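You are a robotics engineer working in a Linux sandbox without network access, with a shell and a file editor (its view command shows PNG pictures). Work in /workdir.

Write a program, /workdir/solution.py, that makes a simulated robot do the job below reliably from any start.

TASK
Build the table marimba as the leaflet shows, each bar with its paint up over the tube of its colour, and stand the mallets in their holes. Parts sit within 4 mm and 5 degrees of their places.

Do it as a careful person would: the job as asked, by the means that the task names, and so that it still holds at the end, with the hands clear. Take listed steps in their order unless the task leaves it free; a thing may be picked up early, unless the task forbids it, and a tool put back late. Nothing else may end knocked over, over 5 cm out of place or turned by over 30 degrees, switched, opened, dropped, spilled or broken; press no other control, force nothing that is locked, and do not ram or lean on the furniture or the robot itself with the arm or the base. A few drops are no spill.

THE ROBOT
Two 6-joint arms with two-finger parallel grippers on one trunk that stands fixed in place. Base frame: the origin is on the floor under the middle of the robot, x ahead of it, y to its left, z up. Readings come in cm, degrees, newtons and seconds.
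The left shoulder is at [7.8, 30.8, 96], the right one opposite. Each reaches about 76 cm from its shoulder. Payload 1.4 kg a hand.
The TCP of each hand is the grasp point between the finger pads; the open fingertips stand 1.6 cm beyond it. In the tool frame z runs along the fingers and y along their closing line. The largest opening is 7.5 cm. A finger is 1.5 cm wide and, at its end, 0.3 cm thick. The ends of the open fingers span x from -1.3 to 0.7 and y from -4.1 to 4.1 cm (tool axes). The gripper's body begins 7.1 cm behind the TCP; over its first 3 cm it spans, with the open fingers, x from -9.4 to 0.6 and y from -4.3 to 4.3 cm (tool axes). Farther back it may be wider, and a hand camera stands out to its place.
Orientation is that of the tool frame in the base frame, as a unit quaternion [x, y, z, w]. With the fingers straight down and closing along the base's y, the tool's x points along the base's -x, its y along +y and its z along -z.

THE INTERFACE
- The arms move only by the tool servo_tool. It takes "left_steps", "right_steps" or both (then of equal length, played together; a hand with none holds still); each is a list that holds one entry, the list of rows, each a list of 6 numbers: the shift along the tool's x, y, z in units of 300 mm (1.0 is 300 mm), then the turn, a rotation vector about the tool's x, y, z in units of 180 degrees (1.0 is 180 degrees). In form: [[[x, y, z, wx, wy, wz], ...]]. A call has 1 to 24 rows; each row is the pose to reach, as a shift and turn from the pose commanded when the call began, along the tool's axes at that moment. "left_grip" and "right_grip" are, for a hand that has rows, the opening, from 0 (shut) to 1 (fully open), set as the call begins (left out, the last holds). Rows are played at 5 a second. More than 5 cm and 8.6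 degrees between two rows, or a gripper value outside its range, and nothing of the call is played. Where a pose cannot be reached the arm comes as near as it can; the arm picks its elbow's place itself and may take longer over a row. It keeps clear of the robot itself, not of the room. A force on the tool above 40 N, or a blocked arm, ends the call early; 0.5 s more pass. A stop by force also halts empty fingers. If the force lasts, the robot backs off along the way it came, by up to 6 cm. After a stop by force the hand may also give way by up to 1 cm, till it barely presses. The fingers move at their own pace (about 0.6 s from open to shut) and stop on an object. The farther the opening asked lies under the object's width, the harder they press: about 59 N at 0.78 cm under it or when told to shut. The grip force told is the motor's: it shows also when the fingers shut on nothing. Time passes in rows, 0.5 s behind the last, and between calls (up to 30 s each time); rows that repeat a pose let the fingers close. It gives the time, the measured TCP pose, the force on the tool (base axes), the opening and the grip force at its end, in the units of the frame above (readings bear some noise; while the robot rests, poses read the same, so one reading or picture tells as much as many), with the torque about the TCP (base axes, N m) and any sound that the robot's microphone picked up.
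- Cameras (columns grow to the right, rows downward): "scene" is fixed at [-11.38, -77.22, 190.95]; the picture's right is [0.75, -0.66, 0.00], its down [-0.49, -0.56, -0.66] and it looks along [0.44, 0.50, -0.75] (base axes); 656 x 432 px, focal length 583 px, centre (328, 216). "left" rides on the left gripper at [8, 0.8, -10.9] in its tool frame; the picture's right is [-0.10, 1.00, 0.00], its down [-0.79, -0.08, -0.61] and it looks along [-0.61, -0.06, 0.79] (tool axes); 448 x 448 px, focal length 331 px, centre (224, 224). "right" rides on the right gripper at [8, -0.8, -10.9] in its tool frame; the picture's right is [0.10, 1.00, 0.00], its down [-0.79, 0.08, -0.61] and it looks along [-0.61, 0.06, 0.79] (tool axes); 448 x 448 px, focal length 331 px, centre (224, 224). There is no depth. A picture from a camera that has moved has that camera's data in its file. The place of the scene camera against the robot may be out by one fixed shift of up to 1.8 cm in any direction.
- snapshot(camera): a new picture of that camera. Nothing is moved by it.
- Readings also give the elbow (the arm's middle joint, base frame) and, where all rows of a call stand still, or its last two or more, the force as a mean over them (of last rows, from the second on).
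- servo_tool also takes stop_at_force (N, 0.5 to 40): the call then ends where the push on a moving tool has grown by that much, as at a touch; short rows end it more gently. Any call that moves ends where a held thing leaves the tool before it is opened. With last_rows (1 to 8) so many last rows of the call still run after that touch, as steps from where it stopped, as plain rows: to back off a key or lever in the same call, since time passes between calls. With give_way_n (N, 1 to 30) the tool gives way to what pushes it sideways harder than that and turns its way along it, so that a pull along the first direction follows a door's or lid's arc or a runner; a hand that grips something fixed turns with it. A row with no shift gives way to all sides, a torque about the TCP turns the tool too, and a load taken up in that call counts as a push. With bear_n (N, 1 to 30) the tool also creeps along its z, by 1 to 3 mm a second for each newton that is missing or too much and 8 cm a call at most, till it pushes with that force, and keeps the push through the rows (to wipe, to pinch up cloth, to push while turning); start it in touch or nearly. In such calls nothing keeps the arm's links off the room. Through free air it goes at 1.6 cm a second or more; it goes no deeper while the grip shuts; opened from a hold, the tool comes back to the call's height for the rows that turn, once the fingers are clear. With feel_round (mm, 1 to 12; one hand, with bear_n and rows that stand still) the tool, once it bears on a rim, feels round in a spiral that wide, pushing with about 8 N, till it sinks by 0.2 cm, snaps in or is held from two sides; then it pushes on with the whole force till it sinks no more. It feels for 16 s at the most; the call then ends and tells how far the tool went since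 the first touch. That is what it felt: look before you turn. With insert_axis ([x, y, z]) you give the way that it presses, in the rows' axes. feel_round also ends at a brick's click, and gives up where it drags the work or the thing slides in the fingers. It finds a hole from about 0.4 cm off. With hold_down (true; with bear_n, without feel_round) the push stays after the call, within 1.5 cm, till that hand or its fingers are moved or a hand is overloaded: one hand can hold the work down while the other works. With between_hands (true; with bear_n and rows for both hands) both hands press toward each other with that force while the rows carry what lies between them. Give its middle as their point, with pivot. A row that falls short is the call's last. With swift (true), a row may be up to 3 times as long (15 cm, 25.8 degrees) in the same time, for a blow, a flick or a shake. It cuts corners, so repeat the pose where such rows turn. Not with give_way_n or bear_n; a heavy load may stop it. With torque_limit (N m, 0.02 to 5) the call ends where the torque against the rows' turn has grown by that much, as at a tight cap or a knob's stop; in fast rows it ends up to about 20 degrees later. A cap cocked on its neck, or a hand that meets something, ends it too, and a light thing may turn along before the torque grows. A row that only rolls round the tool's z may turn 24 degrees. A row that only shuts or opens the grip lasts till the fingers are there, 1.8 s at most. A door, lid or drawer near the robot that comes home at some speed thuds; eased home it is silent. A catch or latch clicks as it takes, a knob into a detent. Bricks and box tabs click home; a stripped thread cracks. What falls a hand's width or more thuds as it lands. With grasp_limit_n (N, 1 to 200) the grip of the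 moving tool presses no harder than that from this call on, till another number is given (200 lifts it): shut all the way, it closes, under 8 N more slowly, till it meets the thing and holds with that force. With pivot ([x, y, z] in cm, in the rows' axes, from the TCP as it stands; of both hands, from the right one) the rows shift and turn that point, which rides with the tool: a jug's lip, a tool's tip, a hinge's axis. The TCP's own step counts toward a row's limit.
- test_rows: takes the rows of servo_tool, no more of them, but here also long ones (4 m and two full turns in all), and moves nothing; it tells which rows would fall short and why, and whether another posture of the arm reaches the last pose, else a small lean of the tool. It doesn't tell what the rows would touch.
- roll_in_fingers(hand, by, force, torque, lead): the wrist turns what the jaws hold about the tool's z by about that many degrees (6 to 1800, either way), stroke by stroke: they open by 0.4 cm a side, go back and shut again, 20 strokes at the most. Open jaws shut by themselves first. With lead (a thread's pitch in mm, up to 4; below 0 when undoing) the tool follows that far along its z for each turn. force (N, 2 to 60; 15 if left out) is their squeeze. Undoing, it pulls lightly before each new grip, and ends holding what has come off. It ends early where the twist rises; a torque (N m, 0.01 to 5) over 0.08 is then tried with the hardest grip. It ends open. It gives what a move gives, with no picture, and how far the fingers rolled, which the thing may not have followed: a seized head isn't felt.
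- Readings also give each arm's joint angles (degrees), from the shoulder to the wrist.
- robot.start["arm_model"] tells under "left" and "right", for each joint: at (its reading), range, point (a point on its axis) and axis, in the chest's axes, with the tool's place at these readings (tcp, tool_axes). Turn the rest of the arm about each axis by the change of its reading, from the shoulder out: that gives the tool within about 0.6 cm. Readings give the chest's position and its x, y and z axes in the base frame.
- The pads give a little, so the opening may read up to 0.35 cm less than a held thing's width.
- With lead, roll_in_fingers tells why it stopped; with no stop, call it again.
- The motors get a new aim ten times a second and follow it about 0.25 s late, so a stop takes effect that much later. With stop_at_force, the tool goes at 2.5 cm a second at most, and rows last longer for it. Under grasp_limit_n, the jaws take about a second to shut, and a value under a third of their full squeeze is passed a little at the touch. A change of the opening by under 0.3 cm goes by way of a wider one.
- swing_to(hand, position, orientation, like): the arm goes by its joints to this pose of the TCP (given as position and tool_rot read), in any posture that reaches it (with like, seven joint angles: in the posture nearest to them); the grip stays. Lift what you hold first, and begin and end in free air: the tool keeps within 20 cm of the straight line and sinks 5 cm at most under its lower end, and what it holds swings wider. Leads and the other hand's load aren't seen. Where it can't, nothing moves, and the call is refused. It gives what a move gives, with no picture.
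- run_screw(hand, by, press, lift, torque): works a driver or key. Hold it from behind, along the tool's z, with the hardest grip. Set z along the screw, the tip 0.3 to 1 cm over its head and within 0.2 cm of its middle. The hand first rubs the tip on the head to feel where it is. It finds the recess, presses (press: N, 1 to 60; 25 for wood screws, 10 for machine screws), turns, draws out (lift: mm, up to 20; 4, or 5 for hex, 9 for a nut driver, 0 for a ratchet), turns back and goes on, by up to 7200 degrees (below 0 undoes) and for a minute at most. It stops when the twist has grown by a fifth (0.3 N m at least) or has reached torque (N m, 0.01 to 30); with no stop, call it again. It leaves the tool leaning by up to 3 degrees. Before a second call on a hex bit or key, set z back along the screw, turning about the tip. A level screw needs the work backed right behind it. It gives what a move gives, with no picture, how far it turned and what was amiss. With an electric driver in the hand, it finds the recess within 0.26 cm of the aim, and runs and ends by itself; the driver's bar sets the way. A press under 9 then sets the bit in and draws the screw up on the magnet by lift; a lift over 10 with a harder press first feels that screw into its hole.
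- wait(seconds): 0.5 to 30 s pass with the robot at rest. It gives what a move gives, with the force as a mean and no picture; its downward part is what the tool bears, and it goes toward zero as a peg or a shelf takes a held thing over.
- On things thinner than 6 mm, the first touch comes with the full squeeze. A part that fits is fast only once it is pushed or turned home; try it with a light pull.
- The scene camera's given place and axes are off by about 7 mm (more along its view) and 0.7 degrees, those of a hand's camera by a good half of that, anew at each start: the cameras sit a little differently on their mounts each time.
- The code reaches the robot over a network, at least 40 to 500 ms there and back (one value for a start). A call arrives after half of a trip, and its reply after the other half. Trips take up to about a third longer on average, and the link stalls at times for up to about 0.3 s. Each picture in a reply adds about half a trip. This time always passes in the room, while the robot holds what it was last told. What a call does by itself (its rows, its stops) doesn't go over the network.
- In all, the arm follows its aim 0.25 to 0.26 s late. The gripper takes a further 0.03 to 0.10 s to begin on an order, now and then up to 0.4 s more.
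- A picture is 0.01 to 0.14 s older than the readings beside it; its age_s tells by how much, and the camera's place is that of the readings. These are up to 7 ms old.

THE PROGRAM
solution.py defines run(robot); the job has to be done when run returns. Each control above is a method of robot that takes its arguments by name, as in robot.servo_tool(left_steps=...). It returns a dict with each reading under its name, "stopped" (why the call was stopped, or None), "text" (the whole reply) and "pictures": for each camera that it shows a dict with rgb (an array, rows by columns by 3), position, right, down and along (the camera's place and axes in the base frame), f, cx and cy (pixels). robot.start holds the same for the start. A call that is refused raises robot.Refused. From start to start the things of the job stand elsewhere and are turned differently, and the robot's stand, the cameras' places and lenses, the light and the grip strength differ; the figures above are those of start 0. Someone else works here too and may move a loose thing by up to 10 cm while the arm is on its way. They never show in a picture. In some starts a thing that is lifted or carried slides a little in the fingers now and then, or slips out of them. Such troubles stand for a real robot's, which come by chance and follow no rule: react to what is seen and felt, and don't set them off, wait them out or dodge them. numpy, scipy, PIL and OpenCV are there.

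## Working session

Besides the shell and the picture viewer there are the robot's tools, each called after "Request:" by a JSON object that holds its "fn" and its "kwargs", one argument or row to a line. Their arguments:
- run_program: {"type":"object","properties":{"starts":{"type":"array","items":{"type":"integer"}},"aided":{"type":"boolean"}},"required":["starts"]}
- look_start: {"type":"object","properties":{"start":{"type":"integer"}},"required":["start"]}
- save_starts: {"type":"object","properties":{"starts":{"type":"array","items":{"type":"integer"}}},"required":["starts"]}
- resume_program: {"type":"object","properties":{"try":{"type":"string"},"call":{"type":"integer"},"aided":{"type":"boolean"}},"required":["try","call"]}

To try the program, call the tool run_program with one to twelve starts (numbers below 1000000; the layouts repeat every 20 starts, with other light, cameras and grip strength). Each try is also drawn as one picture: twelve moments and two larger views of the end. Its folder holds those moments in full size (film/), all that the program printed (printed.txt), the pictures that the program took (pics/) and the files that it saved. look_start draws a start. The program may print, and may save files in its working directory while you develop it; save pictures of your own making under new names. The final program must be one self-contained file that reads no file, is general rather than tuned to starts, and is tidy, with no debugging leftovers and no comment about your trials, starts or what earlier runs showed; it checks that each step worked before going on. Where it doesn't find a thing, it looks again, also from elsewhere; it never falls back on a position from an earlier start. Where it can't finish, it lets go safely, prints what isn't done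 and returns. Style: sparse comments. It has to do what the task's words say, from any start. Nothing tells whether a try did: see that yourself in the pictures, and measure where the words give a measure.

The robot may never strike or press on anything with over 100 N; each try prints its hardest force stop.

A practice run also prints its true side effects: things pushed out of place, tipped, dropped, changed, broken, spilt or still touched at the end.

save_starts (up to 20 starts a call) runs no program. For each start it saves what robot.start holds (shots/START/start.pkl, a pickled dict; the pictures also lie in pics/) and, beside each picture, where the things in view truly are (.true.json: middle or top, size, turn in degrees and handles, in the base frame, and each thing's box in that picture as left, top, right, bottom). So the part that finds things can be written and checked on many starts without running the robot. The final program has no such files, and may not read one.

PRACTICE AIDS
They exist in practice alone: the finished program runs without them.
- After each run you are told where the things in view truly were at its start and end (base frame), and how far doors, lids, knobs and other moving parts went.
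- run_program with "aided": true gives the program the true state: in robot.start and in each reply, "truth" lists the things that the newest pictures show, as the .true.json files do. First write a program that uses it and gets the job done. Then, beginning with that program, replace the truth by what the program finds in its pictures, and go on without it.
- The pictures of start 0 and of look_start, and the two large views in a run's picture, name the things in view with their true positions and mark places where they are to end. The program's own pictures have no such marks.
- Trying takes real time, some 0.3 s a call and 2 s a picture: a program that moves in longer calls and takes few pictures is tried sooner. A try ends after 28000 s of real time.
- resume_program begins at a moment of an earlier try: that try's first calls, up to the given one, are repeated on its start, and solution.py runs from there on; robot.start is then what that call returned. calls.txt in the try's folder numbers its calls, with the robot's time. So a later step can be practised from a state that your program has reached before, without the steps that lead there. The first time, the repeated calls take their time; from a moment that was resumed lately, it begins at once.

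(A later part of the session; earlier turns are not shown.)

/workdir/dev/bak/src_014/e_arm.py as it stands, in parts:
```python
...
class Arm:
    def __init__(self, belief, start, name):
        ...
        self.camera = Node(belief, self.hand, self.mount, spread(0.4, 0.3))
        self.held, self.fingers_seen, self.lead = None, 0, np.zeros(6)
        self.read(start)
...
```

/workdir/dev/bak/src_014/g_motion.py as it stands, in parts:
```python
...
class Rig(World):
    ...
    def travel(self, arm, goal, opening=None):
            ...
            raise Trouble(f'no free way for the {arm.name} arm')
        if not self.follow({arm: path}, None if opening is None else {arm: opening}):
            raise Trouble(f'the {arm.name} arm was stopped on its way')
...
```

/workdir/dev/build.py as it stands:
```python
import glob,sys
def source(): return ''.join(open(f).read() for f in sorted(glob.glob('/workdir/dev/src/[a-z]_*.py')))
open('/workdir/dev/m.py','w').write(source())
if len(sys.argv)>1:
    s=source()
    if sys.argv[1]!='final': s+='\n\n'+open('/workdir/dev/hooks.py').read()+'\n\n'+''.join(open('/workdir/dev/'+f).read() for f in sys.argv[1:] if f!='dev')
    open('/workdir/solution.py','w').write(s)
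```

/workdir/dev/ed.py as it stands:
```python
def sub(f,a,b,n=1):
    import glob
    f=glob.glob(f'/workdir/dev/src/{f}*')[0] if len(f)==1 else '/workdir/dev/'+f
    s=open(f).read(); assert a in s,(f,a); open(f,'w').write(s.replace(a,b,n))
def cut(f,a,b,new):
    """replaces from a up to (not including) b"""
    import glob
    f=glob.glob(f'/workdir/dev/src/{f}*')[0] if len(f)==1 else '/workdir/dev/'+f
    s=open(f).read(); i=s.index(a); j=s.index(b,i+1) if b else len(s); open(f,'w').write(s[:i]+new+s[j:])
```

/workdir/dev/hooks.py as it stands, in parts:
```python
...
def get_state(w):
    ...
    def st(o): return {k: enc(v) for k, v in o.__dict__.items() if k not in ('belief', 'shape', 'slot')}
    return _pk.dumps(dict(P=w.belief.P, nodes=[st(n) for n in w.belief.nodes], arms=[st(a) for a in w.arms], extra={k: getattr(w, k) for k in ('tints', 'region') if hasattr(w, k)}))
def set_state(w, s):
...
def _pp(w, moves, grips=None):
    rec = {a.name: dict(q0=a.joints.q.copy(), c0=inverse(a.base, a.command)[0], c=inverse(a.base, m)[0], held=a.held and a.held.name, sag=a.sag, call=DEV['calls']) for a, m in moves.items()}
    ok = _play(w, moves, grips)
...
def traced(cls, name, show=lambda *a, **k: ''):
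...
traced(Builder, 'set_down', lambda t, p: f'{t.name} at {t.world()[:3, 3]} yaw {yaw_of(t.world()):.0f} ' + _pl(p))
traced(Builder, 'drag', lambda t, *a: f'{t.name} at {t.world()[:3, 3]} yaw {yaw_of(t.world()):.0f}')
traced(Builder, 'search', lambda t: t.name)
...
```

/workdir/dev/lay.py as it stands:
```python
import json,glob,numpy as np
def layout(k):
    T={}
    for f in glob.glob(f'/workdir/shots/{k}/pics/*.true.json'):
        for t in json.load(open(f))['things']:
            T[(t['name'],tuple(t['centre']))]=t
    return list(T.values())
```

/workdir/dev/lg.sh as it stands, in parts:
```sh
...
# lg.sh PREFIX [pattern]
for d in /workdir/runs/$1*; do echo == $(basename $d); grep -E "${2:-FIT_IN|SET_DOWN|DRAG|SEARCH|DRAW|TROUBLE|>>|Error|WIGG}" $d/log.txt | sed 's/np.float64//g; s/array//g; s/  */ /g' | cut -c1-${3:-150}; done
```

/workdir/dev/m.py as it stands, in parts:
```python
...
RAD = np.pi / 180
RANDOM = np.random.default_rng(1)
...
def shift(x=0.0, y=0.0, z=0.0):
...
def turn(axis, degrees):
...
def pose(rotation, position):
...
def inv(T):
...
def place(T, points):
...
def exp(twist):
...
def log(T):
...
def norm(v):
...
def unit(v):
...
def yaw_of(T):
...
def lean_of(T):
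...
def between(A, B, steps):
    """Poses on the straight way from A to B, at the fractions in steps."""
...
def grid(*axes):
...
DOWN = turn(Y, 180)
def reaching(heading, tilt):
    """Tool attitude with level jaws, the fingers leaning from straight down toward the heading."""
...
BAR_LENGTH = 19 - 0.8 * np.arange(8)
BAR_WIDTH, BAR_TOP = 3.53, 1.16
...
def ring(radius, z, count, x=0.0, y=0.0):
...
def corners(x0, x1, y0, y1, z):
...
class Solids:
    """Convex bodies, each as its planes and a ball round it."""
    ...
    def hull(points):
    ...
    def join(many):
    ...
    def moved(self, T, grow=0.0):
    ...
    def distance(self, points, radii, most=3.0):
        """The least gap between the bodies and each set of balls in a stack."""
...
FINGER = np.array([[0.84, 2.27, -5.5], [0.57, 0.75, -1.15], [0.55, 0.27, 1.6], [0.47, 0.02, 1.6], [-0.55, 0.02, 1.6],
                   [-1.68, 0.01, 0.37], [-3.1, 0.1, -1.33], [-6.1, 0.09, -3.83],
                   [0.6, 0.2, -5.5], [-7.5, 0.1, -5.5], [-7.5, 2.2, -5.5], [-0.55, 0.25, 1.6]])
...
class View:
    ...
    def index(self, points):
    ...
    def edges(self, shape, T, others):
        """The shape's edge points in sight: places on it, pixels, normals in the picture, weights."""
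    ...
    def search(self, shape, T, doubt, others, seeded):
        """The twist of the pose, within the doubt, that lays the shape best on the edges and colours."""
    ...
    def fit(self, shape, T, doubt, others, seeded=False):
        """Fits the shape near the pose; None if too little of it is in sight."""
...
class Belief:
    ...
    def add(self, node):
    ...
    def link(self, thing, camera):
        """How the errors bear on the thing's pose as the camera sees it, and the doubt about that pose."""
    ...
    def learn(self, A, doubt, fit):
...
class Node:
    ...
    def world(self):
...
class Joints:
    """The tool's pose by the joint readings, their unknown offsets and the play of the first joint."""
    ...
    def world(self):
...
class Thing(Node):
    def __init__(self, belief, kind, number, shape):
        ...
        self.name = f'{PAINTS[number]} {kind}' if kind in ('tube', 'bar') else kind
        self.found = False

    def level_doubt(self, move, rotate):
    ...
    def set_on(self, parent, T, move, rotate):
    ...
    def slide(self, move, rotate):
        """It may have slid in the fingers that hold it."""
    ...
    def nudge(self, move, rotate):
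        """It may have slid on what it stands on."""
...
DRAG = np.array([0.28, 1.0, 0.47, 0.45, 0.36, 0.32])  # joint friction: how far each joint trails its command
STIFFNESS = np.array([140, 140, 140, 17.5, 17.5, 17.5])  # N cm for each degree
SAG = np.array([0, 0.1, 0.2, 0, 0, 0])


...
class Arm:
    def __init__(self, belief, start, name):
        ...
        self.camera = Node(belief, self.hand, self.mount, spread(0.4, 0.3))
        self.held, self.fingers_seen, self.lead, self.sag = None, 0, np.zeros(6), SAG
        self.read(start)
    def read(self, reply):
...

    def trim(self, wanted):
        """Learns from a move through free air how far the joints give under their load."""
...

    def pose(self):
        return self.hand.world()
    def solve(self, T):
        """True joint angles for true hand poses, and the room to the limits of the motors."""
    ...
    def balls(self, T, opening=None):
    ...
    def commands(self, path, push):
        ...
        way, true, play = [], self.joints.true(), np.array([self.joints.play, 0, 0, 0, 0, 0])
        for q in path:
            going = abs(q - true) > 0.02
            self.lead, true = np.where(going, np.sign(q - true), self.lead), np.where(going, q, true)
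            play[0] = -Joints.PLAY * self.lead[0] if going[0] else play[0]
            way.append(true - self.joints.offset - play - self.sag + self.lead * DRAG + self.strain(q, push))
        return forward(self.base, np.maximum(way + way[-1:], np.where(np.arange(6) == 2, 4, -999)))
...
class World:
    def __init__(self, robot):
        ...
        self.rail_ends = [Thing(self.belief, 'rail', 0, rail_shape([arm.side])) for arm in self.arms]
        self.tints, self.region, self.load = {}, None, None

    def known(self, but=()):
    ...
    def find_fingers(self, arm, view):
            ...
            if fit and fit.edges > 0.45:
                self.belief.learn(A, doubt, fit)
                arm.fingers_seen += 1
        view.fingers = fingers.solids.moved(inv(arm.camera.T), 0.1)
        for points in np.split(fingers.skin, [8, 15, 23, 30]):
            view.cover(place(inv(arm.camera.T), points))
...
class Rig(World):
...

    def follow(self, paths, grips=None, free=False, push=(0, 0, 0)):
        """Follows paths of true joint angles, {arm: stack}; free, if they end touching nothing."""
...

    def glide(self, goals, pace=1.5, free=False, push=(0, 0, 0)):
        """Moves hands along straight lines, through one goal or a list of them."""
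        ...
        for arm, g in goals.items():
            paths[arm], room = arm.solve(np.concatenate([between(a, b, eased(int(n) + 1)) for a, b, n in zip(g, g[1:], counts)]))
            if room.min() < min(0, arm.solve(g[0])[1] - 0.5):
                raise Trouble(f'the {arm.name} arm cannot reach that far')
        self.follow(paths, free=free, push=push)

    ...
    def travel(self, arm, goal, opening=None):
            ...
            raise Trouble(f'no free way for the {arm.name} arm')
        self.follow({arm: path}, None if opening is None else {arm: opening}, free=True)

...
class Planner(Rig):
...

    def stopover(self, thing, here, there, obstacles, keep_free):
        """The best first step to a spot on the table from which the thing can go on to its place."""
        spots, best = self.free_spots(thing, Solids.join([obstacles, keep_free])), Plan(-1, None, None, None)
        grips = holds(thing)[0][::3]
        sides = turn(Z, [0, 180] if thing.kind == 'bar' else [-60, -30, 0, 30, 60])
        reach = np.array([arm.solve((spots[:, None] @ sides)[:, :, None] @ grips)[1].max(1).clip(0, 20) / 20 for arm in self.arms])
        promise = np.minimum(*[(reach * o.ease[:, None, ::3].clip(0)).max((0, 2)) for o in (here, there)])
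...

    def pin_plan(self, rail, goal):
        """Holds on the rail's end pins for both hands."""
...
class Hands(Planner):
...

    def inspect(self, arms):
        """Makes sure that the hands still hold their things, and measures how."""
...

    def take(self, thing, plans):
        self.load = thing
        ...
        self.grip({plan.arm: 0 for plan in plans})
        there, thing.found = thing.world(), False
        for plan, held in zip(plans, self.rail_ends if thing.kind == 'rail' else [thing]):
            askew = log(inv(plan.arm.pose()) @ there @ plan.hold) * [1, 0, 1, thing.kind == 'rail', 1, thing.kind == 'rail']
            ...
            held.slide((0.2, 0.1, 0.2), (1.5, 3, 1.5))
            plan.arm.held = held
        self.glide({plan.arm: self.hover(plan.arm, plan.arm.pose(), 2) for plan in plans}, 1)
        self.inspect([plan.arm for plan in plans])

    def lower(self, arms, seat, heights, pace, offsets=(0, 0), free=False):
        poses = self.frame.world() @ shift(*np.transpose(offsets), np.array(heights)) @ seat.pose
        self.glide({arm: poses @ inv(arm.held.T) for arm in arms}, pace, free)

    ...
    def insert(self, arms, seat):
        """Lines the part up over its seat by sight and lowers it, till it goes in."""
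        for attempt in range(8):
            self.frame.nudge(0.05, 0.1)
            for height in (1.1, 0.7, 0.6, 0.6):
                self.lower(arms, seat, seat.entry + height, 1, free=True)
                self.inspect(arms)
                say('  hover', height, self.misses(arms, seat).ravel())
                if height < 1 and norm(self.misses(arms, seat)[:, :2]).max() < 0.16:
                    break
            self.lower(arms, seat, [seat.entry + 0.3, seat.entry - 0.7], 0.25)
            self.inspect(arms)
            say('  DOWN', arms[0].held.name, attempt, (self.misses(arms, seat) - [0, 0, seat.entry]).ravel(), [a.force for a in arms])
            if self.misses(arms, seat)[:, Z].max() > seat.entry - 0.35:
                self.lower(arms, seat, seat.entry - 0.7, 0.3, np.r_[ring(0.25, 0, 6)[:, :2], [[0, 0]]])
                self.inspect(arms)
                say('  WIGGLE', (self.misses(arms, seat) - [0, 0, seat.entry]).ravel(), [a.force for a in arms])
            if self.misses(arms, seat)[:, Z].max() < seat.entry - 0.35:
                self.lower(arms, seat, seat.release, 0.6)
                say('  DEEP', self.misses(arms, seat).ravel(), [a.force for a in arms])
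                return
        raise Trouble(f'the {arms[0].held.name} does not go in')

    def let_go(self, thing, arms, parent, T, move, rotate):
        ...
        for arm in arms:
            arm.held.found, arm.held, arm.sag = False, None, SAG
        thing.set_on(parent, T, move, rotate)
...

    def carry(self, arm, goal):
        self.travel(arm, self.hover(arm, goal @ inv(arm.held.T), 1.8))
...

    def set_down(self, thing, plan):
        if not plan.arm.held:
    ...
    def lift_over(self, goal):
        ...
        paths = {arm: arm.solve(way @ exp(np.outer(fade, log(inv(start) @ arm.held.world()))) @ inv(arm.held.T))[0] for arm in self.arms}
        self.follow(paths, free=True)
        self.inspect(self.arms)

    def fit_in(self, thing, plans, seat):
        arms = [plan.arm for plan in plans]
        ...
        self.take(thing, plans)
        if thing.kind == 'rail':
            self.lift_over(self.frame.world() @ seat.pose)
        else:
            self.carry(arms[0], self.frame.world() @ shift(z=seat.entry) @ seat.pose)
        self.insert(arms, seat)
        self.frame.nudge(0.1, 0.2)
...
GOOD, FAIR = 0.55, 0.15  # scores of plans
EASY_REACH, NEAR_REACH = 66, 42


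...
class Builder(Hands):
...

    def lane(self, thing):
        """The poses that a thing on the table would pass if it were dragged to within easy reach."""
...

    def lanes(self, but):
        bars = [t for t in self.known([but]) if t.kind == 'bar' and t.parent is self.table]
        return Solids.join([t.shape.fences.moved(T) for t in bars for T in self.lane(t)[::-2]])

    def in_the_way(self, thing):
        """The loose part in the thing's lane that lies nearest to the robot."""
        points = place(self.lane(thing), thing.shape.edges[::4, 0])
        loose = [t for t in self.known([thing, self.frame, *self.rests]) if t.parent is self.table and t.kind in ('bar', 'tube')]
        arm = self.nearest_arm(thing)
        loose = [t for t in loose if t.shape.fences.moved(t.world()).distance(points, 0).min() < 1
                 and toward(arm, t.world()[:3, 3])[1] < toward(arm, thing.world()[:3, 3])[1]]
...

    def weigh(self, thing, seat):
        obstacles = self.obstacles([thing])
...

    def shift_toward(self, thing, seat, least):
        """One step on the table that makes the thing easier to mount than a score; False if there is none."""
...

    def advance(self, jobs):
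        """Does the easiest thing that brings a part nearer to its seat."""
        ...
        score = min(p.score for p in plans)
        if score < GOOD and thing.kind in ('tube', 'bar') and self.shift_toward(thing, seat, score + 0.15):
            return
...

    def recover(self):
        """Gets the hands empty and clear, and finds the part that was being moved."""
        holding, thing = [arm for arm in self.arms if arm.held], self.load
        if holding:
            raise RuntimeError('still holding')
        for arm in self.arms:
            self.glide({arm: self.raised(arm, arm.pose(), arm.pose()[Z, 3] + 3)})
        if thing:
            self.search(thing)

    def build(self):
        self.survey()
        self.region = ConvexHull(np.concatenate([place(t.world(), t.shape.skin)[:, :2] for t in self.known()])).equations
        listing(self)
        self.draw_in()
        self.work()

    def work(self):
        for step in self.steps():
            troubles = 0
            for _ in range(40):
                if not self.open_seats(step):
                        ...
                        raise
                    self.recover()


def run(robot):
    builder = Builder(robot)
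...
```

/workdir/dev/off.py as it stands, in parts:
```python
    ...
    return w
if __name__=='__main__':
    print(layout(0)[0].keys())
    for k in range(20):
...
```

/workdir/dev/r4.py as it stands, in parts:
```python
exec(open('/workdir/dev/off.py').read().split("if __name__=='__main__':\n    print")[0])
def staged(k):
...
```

```bash
cd /workdir/dev && cat > e_.py <<'E'
from ed import *
cut('e','    def trim(self','    def pose(self','')
sub('e','self.held, self.fingers_seen, self.lead, self.sag = None, 0, np.zeros(6), SAG','self.held, self.fingers_seen, self.lead = None, 0, np.zeros(6)')
sub('e','- self.sag + self.lead * DRAG + self.strain(q, push))','- SAG + self.lead * DRAG + self.strain(q, push))')
sub('e','''        for q in path:
            going = abs(q - true) > 0.02''','''        push = np.add(push, [0, 0, PART_WEIGHT if self.held else 0])
        for q in path:
            going = abs(q - true) > 0.04''')
sub('e','SAG = np.array([0, 0.1, 0.2, 0, 0, 0])','SAG = np.array([0, 0.1, 0.2, 0, 0, 0])\nPART_WEIGHT = 0.35')
cut('g','    def follow(self','    def glide(','''    def follow(self, paths, grips=None, push=(0, 0, 0)):
        """Follows paths of true joint angles, {arm: stack}, pushing with a force."""
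        if not self.play({arm: arm.commands(path, push) for arm, path in paths.items()}, grips):
            raise Trouble('an arm was stopped on its way')

''')
sub('g','pace=1.5, free=False, push','pace=1.5, push')
sub('g','self.follow(paths, free=free, push=push)','self.follow(paths, push=push)')
sub('g','eased(int(n) + 1)) for a, b, n in zip(g','eased(int(n) + 2)) for a, b, n in zip(g')
sub('g','{arm: opening}, free=True)','{arm: opening})')
sub('h','self.follow(paths, free=True)','self.follow(paths)')
sub('h','arm.held.found, arm.held, arm.sag = False, None, SAG','arm.held.found, arm.held = False, None')
sub('h','offsets=(0, 0), free=False):','press=0.0, offsets=(0, 0)):')
sub('h','for arm in arms}, pace, free)','for arm in arms}, pace, (0, 0, -press))')
cut('h','        for attempt in range(8):','        raise Trouble(f\'the {arms[0].held.name} does not go in','''        for attempt in range(8):
            self.frame.nudge(0.05, 0.1)
            for height in (1.0, 0.65, 0.45, 0.45):
                self.lower(arms, seat, seat.entry + height, 0.5)
                self.inspect(arms)
                say('  hover', height, self.misses(arms, seat).ravel())
                if height < 1 and norm(self.misses(arms, seat)[:, :2]).max() < 0.16:
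                    break
            self.lower(arms, seat, seat.entry - 0.3, 0.25)
            for offsets in ((0, 0), np.r_[ring(0.3, 0, 6)[:, :2], [[0, 0]]]):
                self.lower(arms, seat, seat.entry - 0.3, 0.4, 1.2, offsets)
                self.inspect(arms)
                say('  DOWN' if len(offsets) == 2 else '  WIGGLE', arms[0].held.name, attempt, (self.misses(arms, seat) - [0, 0, seat.entry]).ravel(), [a.force for a in arms])
                if self.misses(arms, seat)[:, Z].max() < seat.entry - 0.45:
                    self.lower(arms, seat, min(seat.release, self.misses(arms, seat)[:, Z].min()), 0.6, 0.0 if seat.release else 0.8)
                    say('  DEEP', self.misses(arms, seat).ravel(), [a.force for a in arms])
                    return
''')
sub('hooks.py',', sag=a.sag','')
cut('i','    def in_the_way(self','    def weigh(self','''    def fixtures(self):
        return self.obstacles([t for t in self.known() if t.parent is self.table and t.kind in ('bar', 'tube')])

    def swings(self, bar, arm):
        """Ways to turn the bar about one end, each as the poses that it passes, the side that leads, and its worth."""
        fixtures, pivot = self.fixtures(), shift(x=-0.35 * BAR_LENGTH[bar.number])
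        for T in bar.world() @ likenesses(bar):
            side = np.sign(toward(arm, T[:3, 3])[0] @ T[:3, Y])
            for angle in (20, 35, 50, 65, 80):
                poses = T @ pivot @ turn(Z, side * np.linspace(0, angle, 2 + angle // 10)) @ inv(pivot)
                if fixtures.distance(place(poses[1:], bar.shape.edges[::4, 0]), 0).min() < 0.8:
                    break
                gain = toward(arm, T[:3, 3])[1] - toward(arm, poses[-1, :3, 3])[1]
                if gain > 0.5:
                    ease = np.sort(self.options(bar, poses[-1], fixtures, OPENINGS['bar']).ease.max(0))[-8]
                    yield poses, side, 0.3 + max(ease, 0) - angle / 400

    def stroke(self, bar):
        """The best swing of the bar that shut fingertips can give it: behind its far edge, or else pressed on its top."""
        arm, fixtures, best = self.nearest_arm(bar), self.fixtures(), Stroke(0, None, None, None, None)
        heading, tilt, roll = grid([-20, 0, 20], np.arange(25, 58, 4), np.arange(-90, 91, 30))
        way = toward(arm, bar.world()[:3, 3])[0]
        hands = reaching(np.arctan2(-way[Y], -way[X]) / RAD + heading, tilt) @ turn(Z, roll)
        tips = place(hands, np.r_[FINGER[2:5], FINGER[2:5] * [1, -1, 1]])
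        hands = shift(*-tips[np.arange(len(tips)), tips[..., Z].argmin(1)].T) @ hands
        centres, radii = arm.balls(hands, 0)
        body = (centres[..., Z] - radii)[:, (radii > 0) & (radii < 4)].min(1)
        for poses, side, worth in self.swings(bar, arm):
            for beyond, height, share in ((0.9, 0.4, 1), (0.5, 0.4, 0.7), (-0.6, BAR_TOP, 0.1 * (len(poses) < 5))):
                points = place(poses, [[BAR_LENGTH[bar.number] / 2 - 2.2, -side * (BAR_WIDTH / 2 + beyond), height]])
                paths = shift(*np.moveaxis(points, -1, 0)) @ hands[body + height > BAR_TOP + 0.2]
                ease = self.ease(arm, paths[[0, len(paths) // 2, -1]], fixtures, 0).min(0)
                scores = share * worth * np.minimum(ease, 0.3) * (1 - abs(roll) / 600 - abs(tilt - 30) / 150)[body + height > BAR_TOP + 0.2]
                if scores.max() > best.score:
                    push = (0, 0, -0.8) if beyond > 0 else 2.4 * unit(points[-1, 0] - points[0, 0]) - [0, 0, 4]
                    best = Stroke(scores.max(), arm, inv(bar.world()) @ paths[:, scores.argmax()], inv(bar.world()) @ poses, push)
        return best

    def in_the_way(self, bar, stroke):
        """Of the loose parts that the stroke would hit, the one that lies nearest to the arm."""
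        sweep = place(bar.world() @ stroke.passes, bar.shape.edges[::4, 0])
        loose = {t: t.shape.fences.moved(t.world()) for t in self.known([bar]) if t.parent is self.table and t.kind in ('bar', 'tube')}
        hit = [t for t, solids in loose.items() if solids.distance(sweep[1:], 0).min() < 0.8
               or solids.distance(*stroke.arm.balls(bar.world() @ stroke.path, 0)).min() < 0.15]
        return min(hit, key=lambda t: toward(stroke.arm, t.world()[:3, 3])[1], default=None)

    def drag(self, bar, stroke):
        arm, self.load = stroke.arm, bar
        self.take_turn(arm)
        self.travel(arm, self.hover(arm, bar.world() @ stroke.path[0], 3.5), 0)
        bar.nudge(0.3, 1)
        for height in (1.4, 0):
            self.watch(arm, bar)
            self.glide({arm: shift(z=height) @ bar.world() @ stroke.path[0]}, 0.6)
        path = bar.world() @ stroke.path
        self.glide({arm: path[0]}, push=np.multiply(stroke.push, [0, 0, 1]))
        self.glide({arm: path[1:]}, 1, stroke.push)
        self.glide({arm: [path[-1], self.hover(arm, path[-1], 4)]})
        bar.T, bar.found = bar.T @ stroke.passes[-1], False
        self.search(bar)

''')
cut('i','    def shift_toward(self','    def advance(self','''    def shift_toward(self, thing, seat, least, clearing=()):
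        """One step on the table that makes the thing easier to mount than a score; False if there is none."""
        here, there = self.weigh(thing, seat)
        plan = self.stopover(thing, here, there, self.obstacles([thing]), self.lanes(thing))
        if plan.score < 0.3 and here.ease.max() < 0.6 and thing.kind == 'bar' and thing.parent is self.table:
            stroke = self.stroke(thing)
            blocker = stroke.arm and self.in_the_way(thing, stroke)
            if stroke.arm and (not blocker or blocker in clearing):
                self.drag(thing, stroke)
                return True
            if blocker and self.shift_toward(blocker, seat_of(blocker.kind, blocker.number), 0, (thing, *clearing)):
                return True
        if plan.score > least:
            self.set_down(thing, plan)
        return plan.score > least

''')
sub('i','EASY_REACH, NEAR_REACH = 66, 42','EASY_REACH, NEAR_REACH = 66, 42\nStroke = namedtuple(\'Stroke\', \'score arm path passes push\')  # the poses of the hand and of the bar, in the bar\'s frame')
sub('i','seat, score + 0.15)','seat, max(score + 0.15, 0))')
sub('h','''        spots, best = self.free_spots(thing, Solids.join([obstacles, keep_free])), Plan(-1, None, None, None)
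''','''        spots, best = self.free_spots(thing, Solids.join([obstacles, keep_free])), Plan(-1, None, None, None)
        if here.ease.max() <= 0 or not len(spots):
            return best
''')
sub('hooks.py',"""traced(Builder, 'drag', lambda t, *a: f'{t.name} at {t.world()[:3, 3]} yaw {yaw_of(t.world()):.0f}')""","""traced(Builder, 'drag', lambda t, s: f'{t.name} at {t.world()[:3, 3]} yaw {yaw_of(t.world()):.0f} score {s.score:.2f} n {len(s.path)} push {s.push[2]} tilt {180 - lean_of(s.path[0]):.0f} q {s.arm.solve(t.world() @ s.path[0])[0].round()} -> {(t.world() @ s.passes[-1])[:2, 3]} {yaw_of(t.world() @ s.passes[-1]):.0f}')""")
E
python e_.py; python build.py; cat > fake.py <<'E'
"""fake.py K..: the job's logic on a kinematic stand-in"""
exec(open('/workdir/dev/off.py').read().split("if __name__=='__main__':\n    print")[0])
LOG=[]
def say(*a):
    s=' '.join(map(str,a))
    if s.split()[0] in ('FIT_IN','SET_DOWN','DRAG','TROUBLE','RECOVER'): LOG.append(s)
def checkpoint(*a): pass
Joints.PLAY=0
class Fake(Builder):
    def follow(self,paths,grips=None,push=None):
        for a,p in paths.items(): a.joints.q=p[-1].copy()
        if grips: self.grip(grips,False)
    def grip(self,grips,still=True):
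        for a,g in grips.items(): a.opening=WIDTHS[self.load.kind]-.1 if g==0 and still and self.load else g
    def look(self,arm,wanted=()):
        for t in wanted: t.found=True
        return self.known()
    def lower(self,arms,seat,heights,pace,press=0,offsets=(0,0)): Builder.lower(self,arms,seat,heights-.3*bool(press),pace,0,offsets)
    def drag(self,bar,s):
        if s.push[2]<-3: s=s._replace(passes=s.passes[:2])
        Builder.drag(self,bar,s)
def filled(k,seed=0):
    w=world_of(k,Fake); rng=np.random.default_rng(k+seed); fx,fy=w.frame.T[:2,3]
    for i,ref,dx in ((4,None,-12.5),(2,None,-12.5),(7,4,6.6),(5,4,13.2),(6,2,6.6),(0,2,13.2)):
        if not w.bars[i].found:
            x,y=(fx+dx,fy+35*(1 if i==2 else -1)) if ref is None else w.bars[ref].T[:2,3]+[dx,rng.uniform(-3,3)]
            w.bars[i].set_on(w.table,shift(x,y)@turn(Z,90+rng.uniform(-5,5)),0,0)
    for t in w.tubes:
        if not t.found: t.set_on(w.frame,seat_of('tube',t.number).pose,0,0)
    w.region=ConvexHull(np.concatenate([place(t.world(),t.shape.skin)[:,:2] for t in w.known()]+[[[fx-27,fy-50],[fx-27,fy+50]]])).equations
    return w
if __name__=='__main__':
    for k in [int(x) for x in sys.argv[1:] if x[0]!='-']:
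        w=filled(k); LOG.clear(); t0=time.time(); end='ok'
        try:
            w.draw_in()
            if '-a' not in sys.argv:
                for t in w.tubes+w.rails: t.set_on(w.frame,seat_of(t.kind,t.number).pose,0,0)
            w.work(); end=[t.name for s in w.steps() for _,t in w.open_seats(s)] or 'ok'
        except Exception as e: end=repr(e)
        if '-v' in sys.argv: print('\n'.join(' '.join(l.split())[:190] for l in LOG[:45]))
        short=lambda l:{'FIT_IN':'+','SET_DOWN':'>','DRAG':'~','TROUBLE':'!','RECOVER':'R'}[l.split()[0]]+(l.split()+[''])[1][:3]+(l.split('score ')[1][1:3] if 'score' in l and l[0]!='D' else '')
        print(k,f'{time.time()-t0:.0f}s',end,' '.join(map(short,LOG[:45])),flush=True)
E
timeout 550 python fake.py 0 14 -v
```

```text
FIT_IN yellow bar at [50.6 35.3 74.3] left score 0.84 tilt 45 hold [-1.25 0. 1.72] goal [64.33 5.82 87.36] yaw -9
SET_DOWN purple bar at [57.2 37.18 74.3 ] yaw 94 left score 0.59 tilt 25 hold [0. 0. 1.88] goal [50. 16. 74.3] yaw 30
DRAG red bar at [64.4 35.8 74.3] yaw 92 score 0.34 n 5 push -0.8 tilt 33 q [ -0. 72. 31. 46. -8. -12.] -> [60.55 36.87] -123
FIT_IN red bar at [60.55 36.87 74.3 ] left score 0.94 tilt 45 hold [0. 0. 1.72] goal [65.71 14.51 87.36] yaw 171
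DRAG green bar at [72.1 34. 74.3] yaw 80 score 0.29 n 7 push -0.8 tilt 45 q [ -2. 79. 23. 34. -10. -41.] -> [68.08 36.82] -150
FIT_IN green bar at [68.08 36.82 74.3 ] left score 0.38 tilt 45 hold [ 2.5 -0. 1.72] goal [63.64 1.47 87.36] yaw 171
SET_DOWN white bar at [ 57. -33.48 74.3 ] yaw 88 right score 0.70 tilt 10 hold [0. 0. 1.87] goal [ 46. -20. 74.3] yaw 60
DRAG blue bar at [ 63.6 -37.05 74.3 ] yaw 85 score 0.34 n 5 push -0.8 tilt 33 q [ 0. 72. 30. 48. -15. -23.] -> [ 60.52 -37.75] 120
SET_DOWN blue bar at [ 60.52 -37.75 74.3 ] yaw 120 right score 0.76 tilt 25 hold [ 1.25 -0. 1.88] goal [ 44. -42. 74.3] yaw 120
DRAG orange bar at [ 72.7 -38. 74.3] yaw 99 score 0.26 n 7 push -0.8 tilt 49 q [ -7. 82. 22. 29. 15. -46.] -> [ 68.24 -41.01] 149
SET_DOWN orange bar at [ 68.24 -41.01 74.3 ] yaw 149 right score 0.36 tilt 40 hold [ 1.25 -0. 1.78] goal [48. -2. 74.3] yaw -90
FIT_IN orange bar at [48. -2. 74.3] left score 0.43 tilt 40 hold [-1.25 0. 1.78] goal [65.02 10.16 87.36] yaw -9
FIT_IN white bar at [ 46. -20. 74.3] right score 1.04 tilt 35 hold [0. 0. 1.83] goal [ 60.89 -15.91 87.36] yaw -9
FIT_IN blue bar at [ 44. -42. 74.3] right score 0.89 tilt 45 hold [ 1.25 -0. 1.72] goal [62.27 -7.22 87.36] yaw 171
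FIT_IN purple bar at [50. 16. 74.3] right score 0.41 tilt 35 hold [-2.5 0. 1.83] goal [ 61.58 -11.56 87.36] yaw -9
FIT_IN teal bar at [ 50.4 -34.3 74.3] right score 0.27 tilt 45 hold [ 3.75 -0. 1.72] goal [62.96 -2.87 87.36] yaw 171
FIT_IN mallet at [38.4 13.9 76.6] left score 0.75 tilt 64 hold [-0.45 0. -2.78] goal [66.43 19.05 90.93] yaw -19
FIT_IN mallet at [ 37.8 -10.4 76.6] right score 0.40 tilt 64 hold [-0.45 0. 0.22] goal [ 60.17 -20.45 90.93] yaw 11
0 60s ok +yel.8 >pur.5 ~red +red.9 ~gre +gre.3 >whi.7 ~blu >blu.7 ~ora >ora.3 +ora.4 +whi.0 +blu.8 +pur.4 +tea.2 +mal.7 +mal.4
FIT_IN yellow bar at [50.8 36.4 74.3] left score 0.85 tilt 45 hold [-1.25 0. 1.72] goal [63.34 5.31 87.36] yaw -5
SET_DOWN purple bar at [57.4 37.25 74.3 ] yaw 90 left score 0.67 tilt 25 hold [0. 0. 1.88] goal [48. 18. 74.3] yaw 30
DRAG red bar at [65. 36.5 74.3] yaw 90 score 0.34 n 5 push -0.8 tilt 33 q [ 0. 73. 28. 47. -8. -12.] -> [61.19 37.7 ] -125
FIT_IN red bar at [61.19 37.7 74.3 ] left score 0.94 tilt 40 hold [ 1.25 -0. 1.78] goal [64.06 14.08 87.36] yaw 175
SET_DOWN white bar at [ 56.4 -31.91 74.3 ] yaw 89 right score 0.94 tilt 20 hold [0. 0. 1.89] goal [ 46. -20. 74.3] yaw 15
DRAG blue bar at [ 63. -32.68 74.3 ] yaw 94 score 0.34 n 5 push -0.8 tilt 29 q [-8. 75. 23. 53. 3. 5.] -> [ 59.94 -31.93] -121
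SET_DOWN blue bar at [ 59.94 -31.93 74.3 ] yaw -121 right score 0.82 tilt 25 hold [ 2.5 -0. 1.88] goal [50. 0. 74.3] yaw -105
DRAG orange bar at [ 73.6 -35.9 74.3] yaw 78 score 0.26 n 7 push -0.8 tilt 49 q [-12. 78. 29. 24. -10. -69.] -> [ 69.3 -32.66] -152
TROUBLE no way to mount the orange bar
RECOVER
TROUBLE no way to mount the orange bar
RECOVER
TROUBLE no way to mount the orange bar
RECOVER
TROUBLE no way to mount the orange bar
14 59s Trouble('no way to mount the orange bar') +yel.8 >pur.6 ~red +red.9 >whi.9 ~blu >blu.8 ~ora !no R !no R !no R !no
```

```bash
cd /workdir/dev && cat > e_.py <<'E'
from ed import *
cut('h','    def stopover(self','    def pin_plan(','''    def stopover(self, thing, here, there, keep_free, dead_end=-1.0):
        """The best first step to a spot on the table from which the thing can go on to its place.

        A spot from which it cannot go on scores dead_end.
        """
        obstacles, best = self.obstacles([thing]), Plan(-1, None, None, None)
        spots = self.free_spots(thing, Solids.join([obstacles, keep_free]))
        if here.ease.max() <= 0 or not len(spots):
            return best
        sides = turn(Z, [0, 180] if thing.kind == 'bar' else [-60, -30, 0, 30, 60])
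        grips = (spots[:, None] @ sides)[:, :, None] @ holds(thing)[0][::3]
        reach = np.array([arm.solve(grips)[1].max(1).clip(0, 20) / 20 for arm in self.arms])
        come, go = ((reach * o.ease[:, None, ::3].clip(0)).max((0, 2)) for o in (here, there))
        detour = (norm(spots[:, :3, 3] - here.pose[:3, 3]) + norm(spots[:, :3, 3] - there.pose[:3, 3])) / 400
        promise = np.minimum(come, np.maximum(go, dead_end)) * (1 - detour) * RANDOM.uniform(0.6, 1, len(spots))
        for tried, k in enumerate(np.argsort(-promise)[:150]):
            midway = self.options(thing, spots[k], obstacles, OPENINGS[thing.kind])
            first = self.link(thing, here, midway)
            score = min(first.score, max(self.link(thing, midway, there).score, dead_end)) * (1 - detour[k])
            if score > best.score:
                best = first._replace(score=score)
            if best.score > 0.9 - tried / 50 > -1 and best.score > 0.2:
                break
        return best

''')
sub('h','if best.score > 0.9 - tried / 50 > -1 and best.score > 0.2:','if best.score > max(0.9 - tried / 60, 0.25):')
cut('i','    def lane(self','    def fixtures(self','''    def lanes(self, but):
        """The room that the bars on the table need to be dragged to within easy reach."""
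        rooms = []
        for bar in self.known([but]):
            if bar.kind == 'bar' and bar.parent is self.table:
                way, distance = toward(self.nearest_arm(bar), bar.world()[:3, 3])
                rooms += [bar.shape.fences.moved(shift(*way * d) @ bar.world()) for d in np.arange(min(distance - NEAR_REACH, 15), 0, -4)]
        return Solids.join(rooms)

''')
sub('i','EASY_REACH, NEAR_REACH = 66, 42','EASY_REACH, NEAR_REACH = 66, 47\nMIDDLE = Solids.hull(np.r_[corners(-40, 0, -16, 16, 0), corners(-40, 0, -16, 16, 3)])  # before the frame: where parts change hands')
sub('i','''        plan = self.stopover(thing, here, there, self.obstacles([thing]), self.lanes(thing))
''','''        plan = Plan(-1, None, None, None)
        if clearing:
            plan = self.stopover(thing, here, there, Solids.join([self.lanes(thing), MIDDLE.moved(self.frame.world())]), 0.5)
        if plan.score < 0.1:
            plan = self.stopover(thing, here, there, self.lanes(thing))
''')
sub('i','np.arange(25, 58, 4)','np.arange(25, 66, 4)')
sub('i','''        centres, radii = arm.balls(hands, 0)
        body = (centres[..., Z] - radii)[:, (radii > 0) & (radii < 4)].min(1)
''','')
cut('i','            for beyond, height, share in','                if scores.max() > best.score:\n                    push','''            for beyond, share in ((0.9, 1), (0.5, 0.6), (-0.6, 0.1), (-1.5, 0.03))[:4 if len(poses) < 5 else 2]:
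                tip = [BAR_LENGTH[bar.number] / 2 - 2.2, -side * (BAR_WIDTH / 2 + beyond), 0.5 if beyond > 0 else BAR_TOP]
                points = place(poses, [tip])
                paths = shift(*np.moveaxis(points, -1, 0)) @ hands
                ease = self.ease(arm, paths[[0, len(paths) // 2, -1]], fixtures, 0, ground=1.5).min(0)
                scores = share * worth * np.minimum(ease, 0.3) * (1 - abs(roll) / 600 - abs(tilt - 30) / 150)
''')
sub('i','(0, 0, -0.8)','(0, 0, -1.3)')
E
python e_.py; python build.py; (timeout 560 python fake.py 14 13 1 2 3 4 5 6 > f1.txt &  timeout 560 python fake.py 7 8 9 10 11 12 15 16 > f2.txt; wait); cat f1.txt f2.txt
```

```text
14 179s ok +yel.8 >pur.4 ~red +red.9 >tea.7 >tea.7 >tea.6 >tea.7 >tea.7 >tea.7 >tea.6 >tea.7 >tea.7 >whi.9 >whi.9 >whi.9 ~blu >blu.8 ~ora >ora.3 +ora.4 ~gre +gre.3 +whi.0 +blu.9 +tea.3 >pur.4 +pur.4 +mal.7 +mal.4
13 274s ['orange bar', 'green bar'] >yel.7 +yel.7 >pur.4 ~red +red.9 >tea.7 >whi.8 ~blu >blu.7 >blu.7 >blu.7 >blu.7 >blu.7 >blu.7 >blu.7 >blu.7 >blu.7 >blu.7 >blu.7 >blu.7 >blu.7 >blu.7 >blu.7 >blu.7 >blu.7 >blu.7 >blu.7 >blu.7 >blu.7 >blu.7 >blu.7 >blu.7 >blu.7 >blu.7 >blu.7 >blu.7 >blu.7 >blu.7 >blu.7 >blu.7 +whi.9 +blu.8 +tea.4 +pur.4 +mal.7
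7 70s ok +yel.7 >pur.6 ~red +red.9 >whi.5 ~blu >blu.7 ~ora >ora.3 +ora.4 ~gre +gre.3 +whi.9 +blu.8 +pur.3 +tea.3 +mal.7 +mal.7
8 86s ok +yel.0 >pur.7 ~red +red.0 ~gre +gre.4 ~ora >ora.4 +ora.5 +pur.9 +whi.4 +tea.4 ~blu +blu.3 +mal.7 +mal.7
9 327s ['orange bar', 'green bar'] +yel.8 ~pur >pur.4 ~red +red.9 >pur.4 >pur.4 >pur.4 >pur.4 >pur.4 >pur.4 >pur.4 >pur.4 >pur.4 >pur.4 >pur.4 >pur.4 >pur.4 >pur.4 >pur.4 >pur.4 >pur.4 >pur.4 >pur.4 >pur.4 >pur.4 >pur.4 >pur.4 >pur.4 >pur.4 >pur.4 >pur.4 >pur.4 >pur.4 >pur.4 >pur.4 >pur.4 >pur.4 >pur.4 >pur.4 +tea.7 >pur.8 +pur.9 >whi.4 +whi.4
```

```bash
cd /workdir/dev && cat > e_.py <<'E'
from ed import *
cut('i','    def fixtures(self','    def drag(self','''    def loose_parts(self):
        return [t for t in self.known() if t.parent is self.table and t.kind in ('bar', 'tube')]

    def nearer_parts(self, bar, arm):
        """The loose parts between the bar and the arm, the nearest first."""
        parts = sorted(self.loose_parts(), key=lambda t: toward(arm, t.world()[:3, 3])[1])
        return parts[:parts.index(bar)]

    def swings(self, bar, arm):
        """Ways to turn the bar about one end, each as the poses that it passes, the side that leads, and its worth."""
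        fixtures, pivot = self.obstacles(self.loose_parts()), shift(x=-0.35 * BAR_LENGTH[bar.number])
        for T in bar.world() @ likenesses(bar):
            side = np.sign(toward(arm, T[:3, 3])[0] @ T[:3, Y])
            for angle in (20, 35, 50, 65, 80):
                poses = T @ pivot @ turn(Z, side * np.linspace(0, angle, 2 + angle // 10)) @ inv(pivot)
                if fixtures.distance(place(poses[1:], bar.shape.edges[::4, 0]), 0).min() < 0.8:
                    break
                if toward(arm, poses[-1, :3, 3])[1] < toward(arm, T[:3, 3])[1] - 0.5:
                    ease = np.sort(self.options(bar, poses[-1], fixtures, OPENINGS['bar']).ease.max(0))[-12]
                    yield poses, side, 0.3 + max(ease, 0) - angle / 400

    def stroke(self, bar):
        """The best swing of the bar that shut fingertips can give it: behind its far edge, or else pressed on its top."""
        arm, best = self.nearest_arm(bar), Stroke(0, None, None, None, None)
        obstacles, way = self.obstacles([bar, *self.nearer_parts(bar, arm)]), toward(arm, bar.world()[:3, 3])[0]
        heading, tilt, roll = grid([-20, 0, 20], np.arange(25, 66, 4), np.arange(-90, 91, 30))
        hands = reaching(np.arctan2(-way[Y], -way[X]) / RAD + heading, tilt) @ turn(Z, roll)
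        tips = place(hands, np.r_[FINGER[2:5], FINGER[2:5] * [1, -1, 1]])
        hands = shift(*-tips[np.arange(len(tips)), tips[..., Z].argmin(1)].T) @ hands
        centres, radii = arm.balls(hands, 0)
        costs = abs(roll) / 600 + abs(tilt - 30) / 150 + 0.25 * ((centres[..., Z] - radii)[:, radii > 0].min(1) < BAR_TOP)
        for poses, side, worth in self.swings(bar, arm):
            for beyond, share in ((0.9, 1), (0.5, 0.6), (-0.6, 0.1), (-1.5, 0.03))[:4 if len(poses) < 5 else 2]:
                tip = [BAR_LENGTH[bar.number] / 2 - 2.2, -side * (BAR_WIDTH / 2 + beyond), 0.5 if beyond > 0 else BAR_TOP]
                points = place(poses, [tip])
                paths = shift(*np.moveaxis(points, -1, 0)) @ hands
                ease = self.ease(arm, paths[[0, len(paths) // 2, -1]], obstacles, 0, ground=1.5).min(0)
                scores = share * worth * np.minimum(ease, 0.3) * (1 - costs)
                if scores.max() > best.score:
                    push = (0, 0, -1.3) if beyond > 0 else 2.4 * unit(points[-1, 0] - points[0, 0]) - [0, 0, 4]
                    best = Stroke(scores.max(), arm, inv(bar.world()) @ paths[:, scores.argmax()], inv(bar.world()) @ poses, push)
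        return best

    def room_for(self, bar, stroke):
        """The room near the table that the bar and the hand's body pass in a stroke."""
        centres, radii = stroke.arm.balls(bar.world() @ stroke.path, 0)
        i, k = np.nonzero((radii > 0) & (centres[..., Z] - radii < self.table.T[Z, 3] + BAR_TOP + 0.3))
        return Solids.join([bar.shape.fences.moved(T) for T in bar.world() @ stroke.passes[1:]]
                           + [DOT.moved(shift(*centre), radius - 0.7) for centre, radius in zip(centres[i, k], radii[k])])

''')
sub('i',"MIDDLE = ","DOT = Solids.hull(np.r_[ring(0.1, -0.1, 8), ring(0.1, 0.1, 8)])\nMIDDLE = ")
cut('i','    def lanes(self','    def loose_parts(','''    def lanes(self, but):
        """The room that the bars on the table need to be dragged to within easy reach."""
        rooms = []
        for bar in self.loose_parts():
            way, distance = toward(self.nearest_arm(bar), bar.world()[:3, 3])
            if bar.kind == 'bar' and bar is not but:
                rooms += [bar.shape.fences.moved(shift(*way * d) @ bar.world()) for d in np.arange(min(distance - NEAR_REACH, 15), 0, -4)]
        return Solids.join(rooms)

''')
cut('i','    def shift_toward(self','    def advance(self','''    def work_closer(self, bar, keep_free):
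        """Swings the bar, or first clears a part out of its way; False if neither can be done."""
        stroke = self.stroke(bar)
        if not stroke.arm:
            return False
        room = self.room_for(bar, stroke)
        for part in self.nearer_parts(bar, stroke.arm):
            if room.distance(place(part.world(), part.shape.edges[::2, 0])[None], 0)[0] < 0.8:
                if self.shift_toward(part, seat_of(part.kind, part.number), 0, [room, *keep_free]):
                    return True
        self.drag(bar, stroke)
        return True

    def shift_toward(self, thing, seat, least, keep_free=()):
        """One step on the table that makes the thing easier to mount than a score; False if there is none."""
        here, there = self.weigh(thing, seat)
        plan, taken = Plan(-1, None, None, None), Solids.join([self.lanes(thing), *keep_free])
        if keep_free:
            plan = self.stopover(thing, here, there, Solids.join([taken, MIDDLE.moved(self.frame.world())]), 0.5)
        if plan.score < 0.1:
            plan = self.stopover(thing, here, there, taken)
        awkward = plan.score < 0.3 and here.ease.max() < 0.6 or max(plan.score, least) <= 0
        if awkward and thing.kind == 'bar' and thing.parent is self.table and self.work_closer(thing, keep_free):
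            return True
        if plan.score > least:
            self.set_down(thing, plan)
        return plan.score > least

''')
sub('i','''                    self.recover()
''','''                    self.recover()
            else:
                raise Trouble('a step does not come to its end')
''')
sub('i','for _ in range(40):','for _ in range(28):')
E
python e_.py; python build.py; (timeout 560 python fake.py 14 13 1 2 3 4 5 6 > f1.txt &  timeout 560 python fake.py 9 10 11 12 15 16 17 18 > f2.txt; wait); cat f1.txt f2.txt
```

```text
14 95s ok +yel.8 >pur.4 ~red +red.9 >whi.9 ~blu >blu.8 ~ora >ora.3 +ora.4 ~gre +gre.3 +whi.0 +blu.9 +tea.3 >pur.4 +pur.4 +mal.7 +mal.4
13 108s ok >yel.6 +yel.7 >pur.4 ~red +red.9 >whi.8 ~blu >blu.7 ~ora >ora.3 +ora.4 ~gre ~gre ~gre +gre.3 +whi.9 +blu.8 +tea.4 >pur.3 +pur.4 +mal.7 +mal.7
1 118s ok +yel.8 >pur.5 ~red +red.9 ~gre +gre.3 >tea.4 >whi.8 ~blu >blu.7 ~ora >ora.3 +ora.4 +whi.9 +blu.9 +tea.4 +pur.3 +mal.7 +mal.6
2 95s ok +yel.9 >pur.7 ~red +red.0 >whi.4 ~blu >blu.7 ~ora >ora.3 +ora.4 ~gre +gre.4 +whi.0 +blu.8 +pur.3 +tea.3 +mal.7 +mal.4
3 92s ok +yel.8 ~pur >pur.6 ~red +red.9 ~gre +gre.4 >whi.9 ~blu >blu.6 ~ora >ora.3 +ora.4 +whi.0 +blu.8 +pur.3 +tea.3 +mal.7 +mal.7
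9 131s ok +yel.8 ~pur >pur.4 ~red +red.9 ~gre +gre.3 >whi.8 ~ora ~blu >blu.6 ~ora ~ora >ora.3 +ora.4 +whi.0 +blu.8 +tea.3 >pur.4 +pur.4 +mal.7 +mal.7
10 92s ok +yel.9 >pur.6 ~red +red.9 >whi.8 ~blu >blu.4 ~ora >ora.4 +ora.4 ~gre +gre.4 +whi.9 +pur.3 >blu.3 +blu.4 >tea.4 +tea.4 +mal.7 +mal.5
11 114s ok +yel.8 >pur.4 ~red +red.9 >whi.9 >tea.7 ~blu >blu.8 ~ora >ora.3 +ora.4 ~gre +gre.4 +whi.0 +blu.9 +tea.4 >pur.4 +pur.4 +mal.7 +mal.6
12 90s ok +yel.7 >pur.6 ~red +red.9 ~gre +gre.3 >whi.7 ~blu ~ora >ora.3 +ora.4 +whi.0 +blu.8 +pur.3 +tea.3 +mal.7 +mal.7
15 80s ok >yel.6 +yel.7 >pur.6 ~red +red.9 ~gre +gre.3 >whi.8 ~blu ~ora >ora.3 +ora.4 +whi.8 +blu.7 +pur.3 +tea.3 +mal.7 +mal.7
```

```bash
cd /workdir/dev && cat > e_.py <<'E'
from ed import *
sub('i','''        here, there = self.weigh(thing, seat)
        plan, taken''','''        here, there = self.weigh(thing, seat)
        if least > there.ease.max():
            return False
        plan, taken''')
sub('d',"        self.found = False\n","        self.found, self.match = False, 0.0\n")
sub('f','''            self.belief.learn(A, doubt, fit)
            return fit
''','''            self.belief.learn(A, doubt, fit)
            thing.match = fit.edges
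            return fit
''')
cut('h','    def inspect(self','    def take(self','''    def gripping(self, arm):
        return bool(arm.held) and abs(arm.opening - WIDTHS[arm.held.kind] + 0.1) < 0.12 + 0.1 * WIDTHS[arm.held.kind]

    def inspect(self, arms):
        """Makes sure that the hands still hold their things, and measures how."""
        for arm in arms:
            held, match = arm.held, arm.held.match
            if not self.gripping(arm):
                raise Trouble(f'the {held.name} is not between the fingers')
            held.slide((0.04, 0.01, 0.04), 0.7 if held.kind == 'rail' else (0.15, 0.7, 0.15))
            if held in self.look(arm) and held.match > match - 0.15:
                continue
            say('  RELOOK', held.name, match, held.match)
            for scale in (1, 2.5):
                held.slide(scale * np.array([0.3, 0.03, 0.3]), scale * np.array([1, 4, 1]))
                if held in self.look(arm):
                    break
            else:
                raise Trouble(f'the {held.name} is not in sight')

''')
sub('h','''        there, thing.found = thing.world(), False
''','''        there, thing.found, self.origin = thing.world(), False, (thing.parent, thing.T)
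''')
sub('h','            plan.arm.held = held\n','            plan.arm.held, held.match = held, 0.0\n')
sub('f','self.tints, self.region, self.load = {}, None, None','self.tints, self.region, self.load, self.origin = {}, None, None, None')
cut('h','    def set_down(self','    def fit_in(self','''    def lay(self, thing, arms, parent, T):
        """Lowers the held thing to a pose on the table or the frame, and lets go."""
        self.glide({arm: shift(z=0.6) @ parent.world() @ T @ inv(arm.held.T) for arm in arms})
        self.inspect(arms)
        self.glide({arm: shift(z=-0.1) @ parent.world() @ T @ inv(arm.held.T) for arm in arms}, 0.4)
        astray = (inv(parent.world()) @ arms[0].held.world() - T)[:2, 3]
        self.let_go(thing, arms, parent, shift(*astray) @ T, (0.3, 0.3, 0.03), (0.2, 0.2, 0 if thing.kind == 'tube' else 2))

    def set_down(self, thing, plan):
        self.take(thing, [plan])
        self.carry([plan.arm], plan.goal)
        self.lay(thing, [plan.arm], self.table, inv(self.table.world()) @ plan.goal)
        self.watch(plan.arm, thing)

''')
cut('h','    def carry(self','    def lay(self','''    def carry(self, arms, goal):
        """Brings the held thing to just above a pose."""
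        if arms[0].held.kind == 'rail':
            start, top = arms[0].held.world(), shift(z=1.5) @ goal
            low, high = sorted((start, top), key=lambda T: T[Z, 3])
            corner = shift(-1, 0, high[Z, 3] - low[Z, 3]) @ low
            way = np.concatenate([between(a, b, eased(int(gap_between(a, b)[0] / 1.5) + 1)) for a, b in ((start, corner), (corner, top))])
            fade = np.linspace(1, 0, len(way))
            self.follow({arm: arm.solve(way @ exp(np.outer(fade, log(inv(start) @ arm.held.world()))) @ inv(arm.held.T))[0] for arm in arms})
        else:
            self.travel(arms[0], self.hover(arms[0], goal @ inv(arms[0].held.T), 1.8))
        for arm in arms:
            arm.held.slide((0.15, 0.05, 0.15), (0.7, 2, 0.7))
        self.inspect(arms)

''')
sub('h','''        if thing.kind == 'rail':
            self.lift_over(self.frame.world() @ seat.pose)
        else:
            self.carry(arms[0], self.frame.world() @ shift(z=seat.entry) @ seat.pose)
''','''        self.carry(arms, self.frame.world() @ shift(z=seat.entry) @ seat.pose)
''')
cut('i','    def recover(self','    def build(self','''    def recover(self):
        """Gets the hands empty and clear, and finds the part that was being moved."""
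        thing = self.load
        for arm in self.arms:
            if arm.held and not self.gripping(arm):
                below = inv(self.table.world()) @ arm.held.world()
                arm.held.found, arm.held = False, None
                if not any(a.held for a in self.arms):
                    thing.parent, thing.T = self.table, shift(*below[:2, 3])
                self.grip({arm: OPENINGS[thing.kind]})
        self.glide({arm: self.raised(arm, arm.pose(), arm.pose()[Z, 3] + 3) for arm in self.arms})
        holding = [arm for arm in self.arms if arm.held]
        if holding:
            self.carry(holding, self.origin[0].world() @ self.origin[1])
            self.lay(thing, holding, *self.origin)
        if thing:
            self.search(thing)

''')
sub('hooks.py',"('tints', 'region') if hasattr(w, k)}))","('tints', 'region') if hasattr(w, k)}))")
E
python e_.py; python build.py dev; timeout 200 python fake.py 8 -a
```

```text
8 57s ok +ora.1 +gre.1 +red.1 +yel.9 +tea.0 +blu.0 +rai.1 +rai.1 +yel.0 >pur.8 ~red +red.1 ~gre +gre.4 >whi.8 ~blu >blu.6 ~ora >ora.4 +ora.5 +whi.0 +blu.7 +pur.4 +tea.4 +mal.7 +mal.7
```

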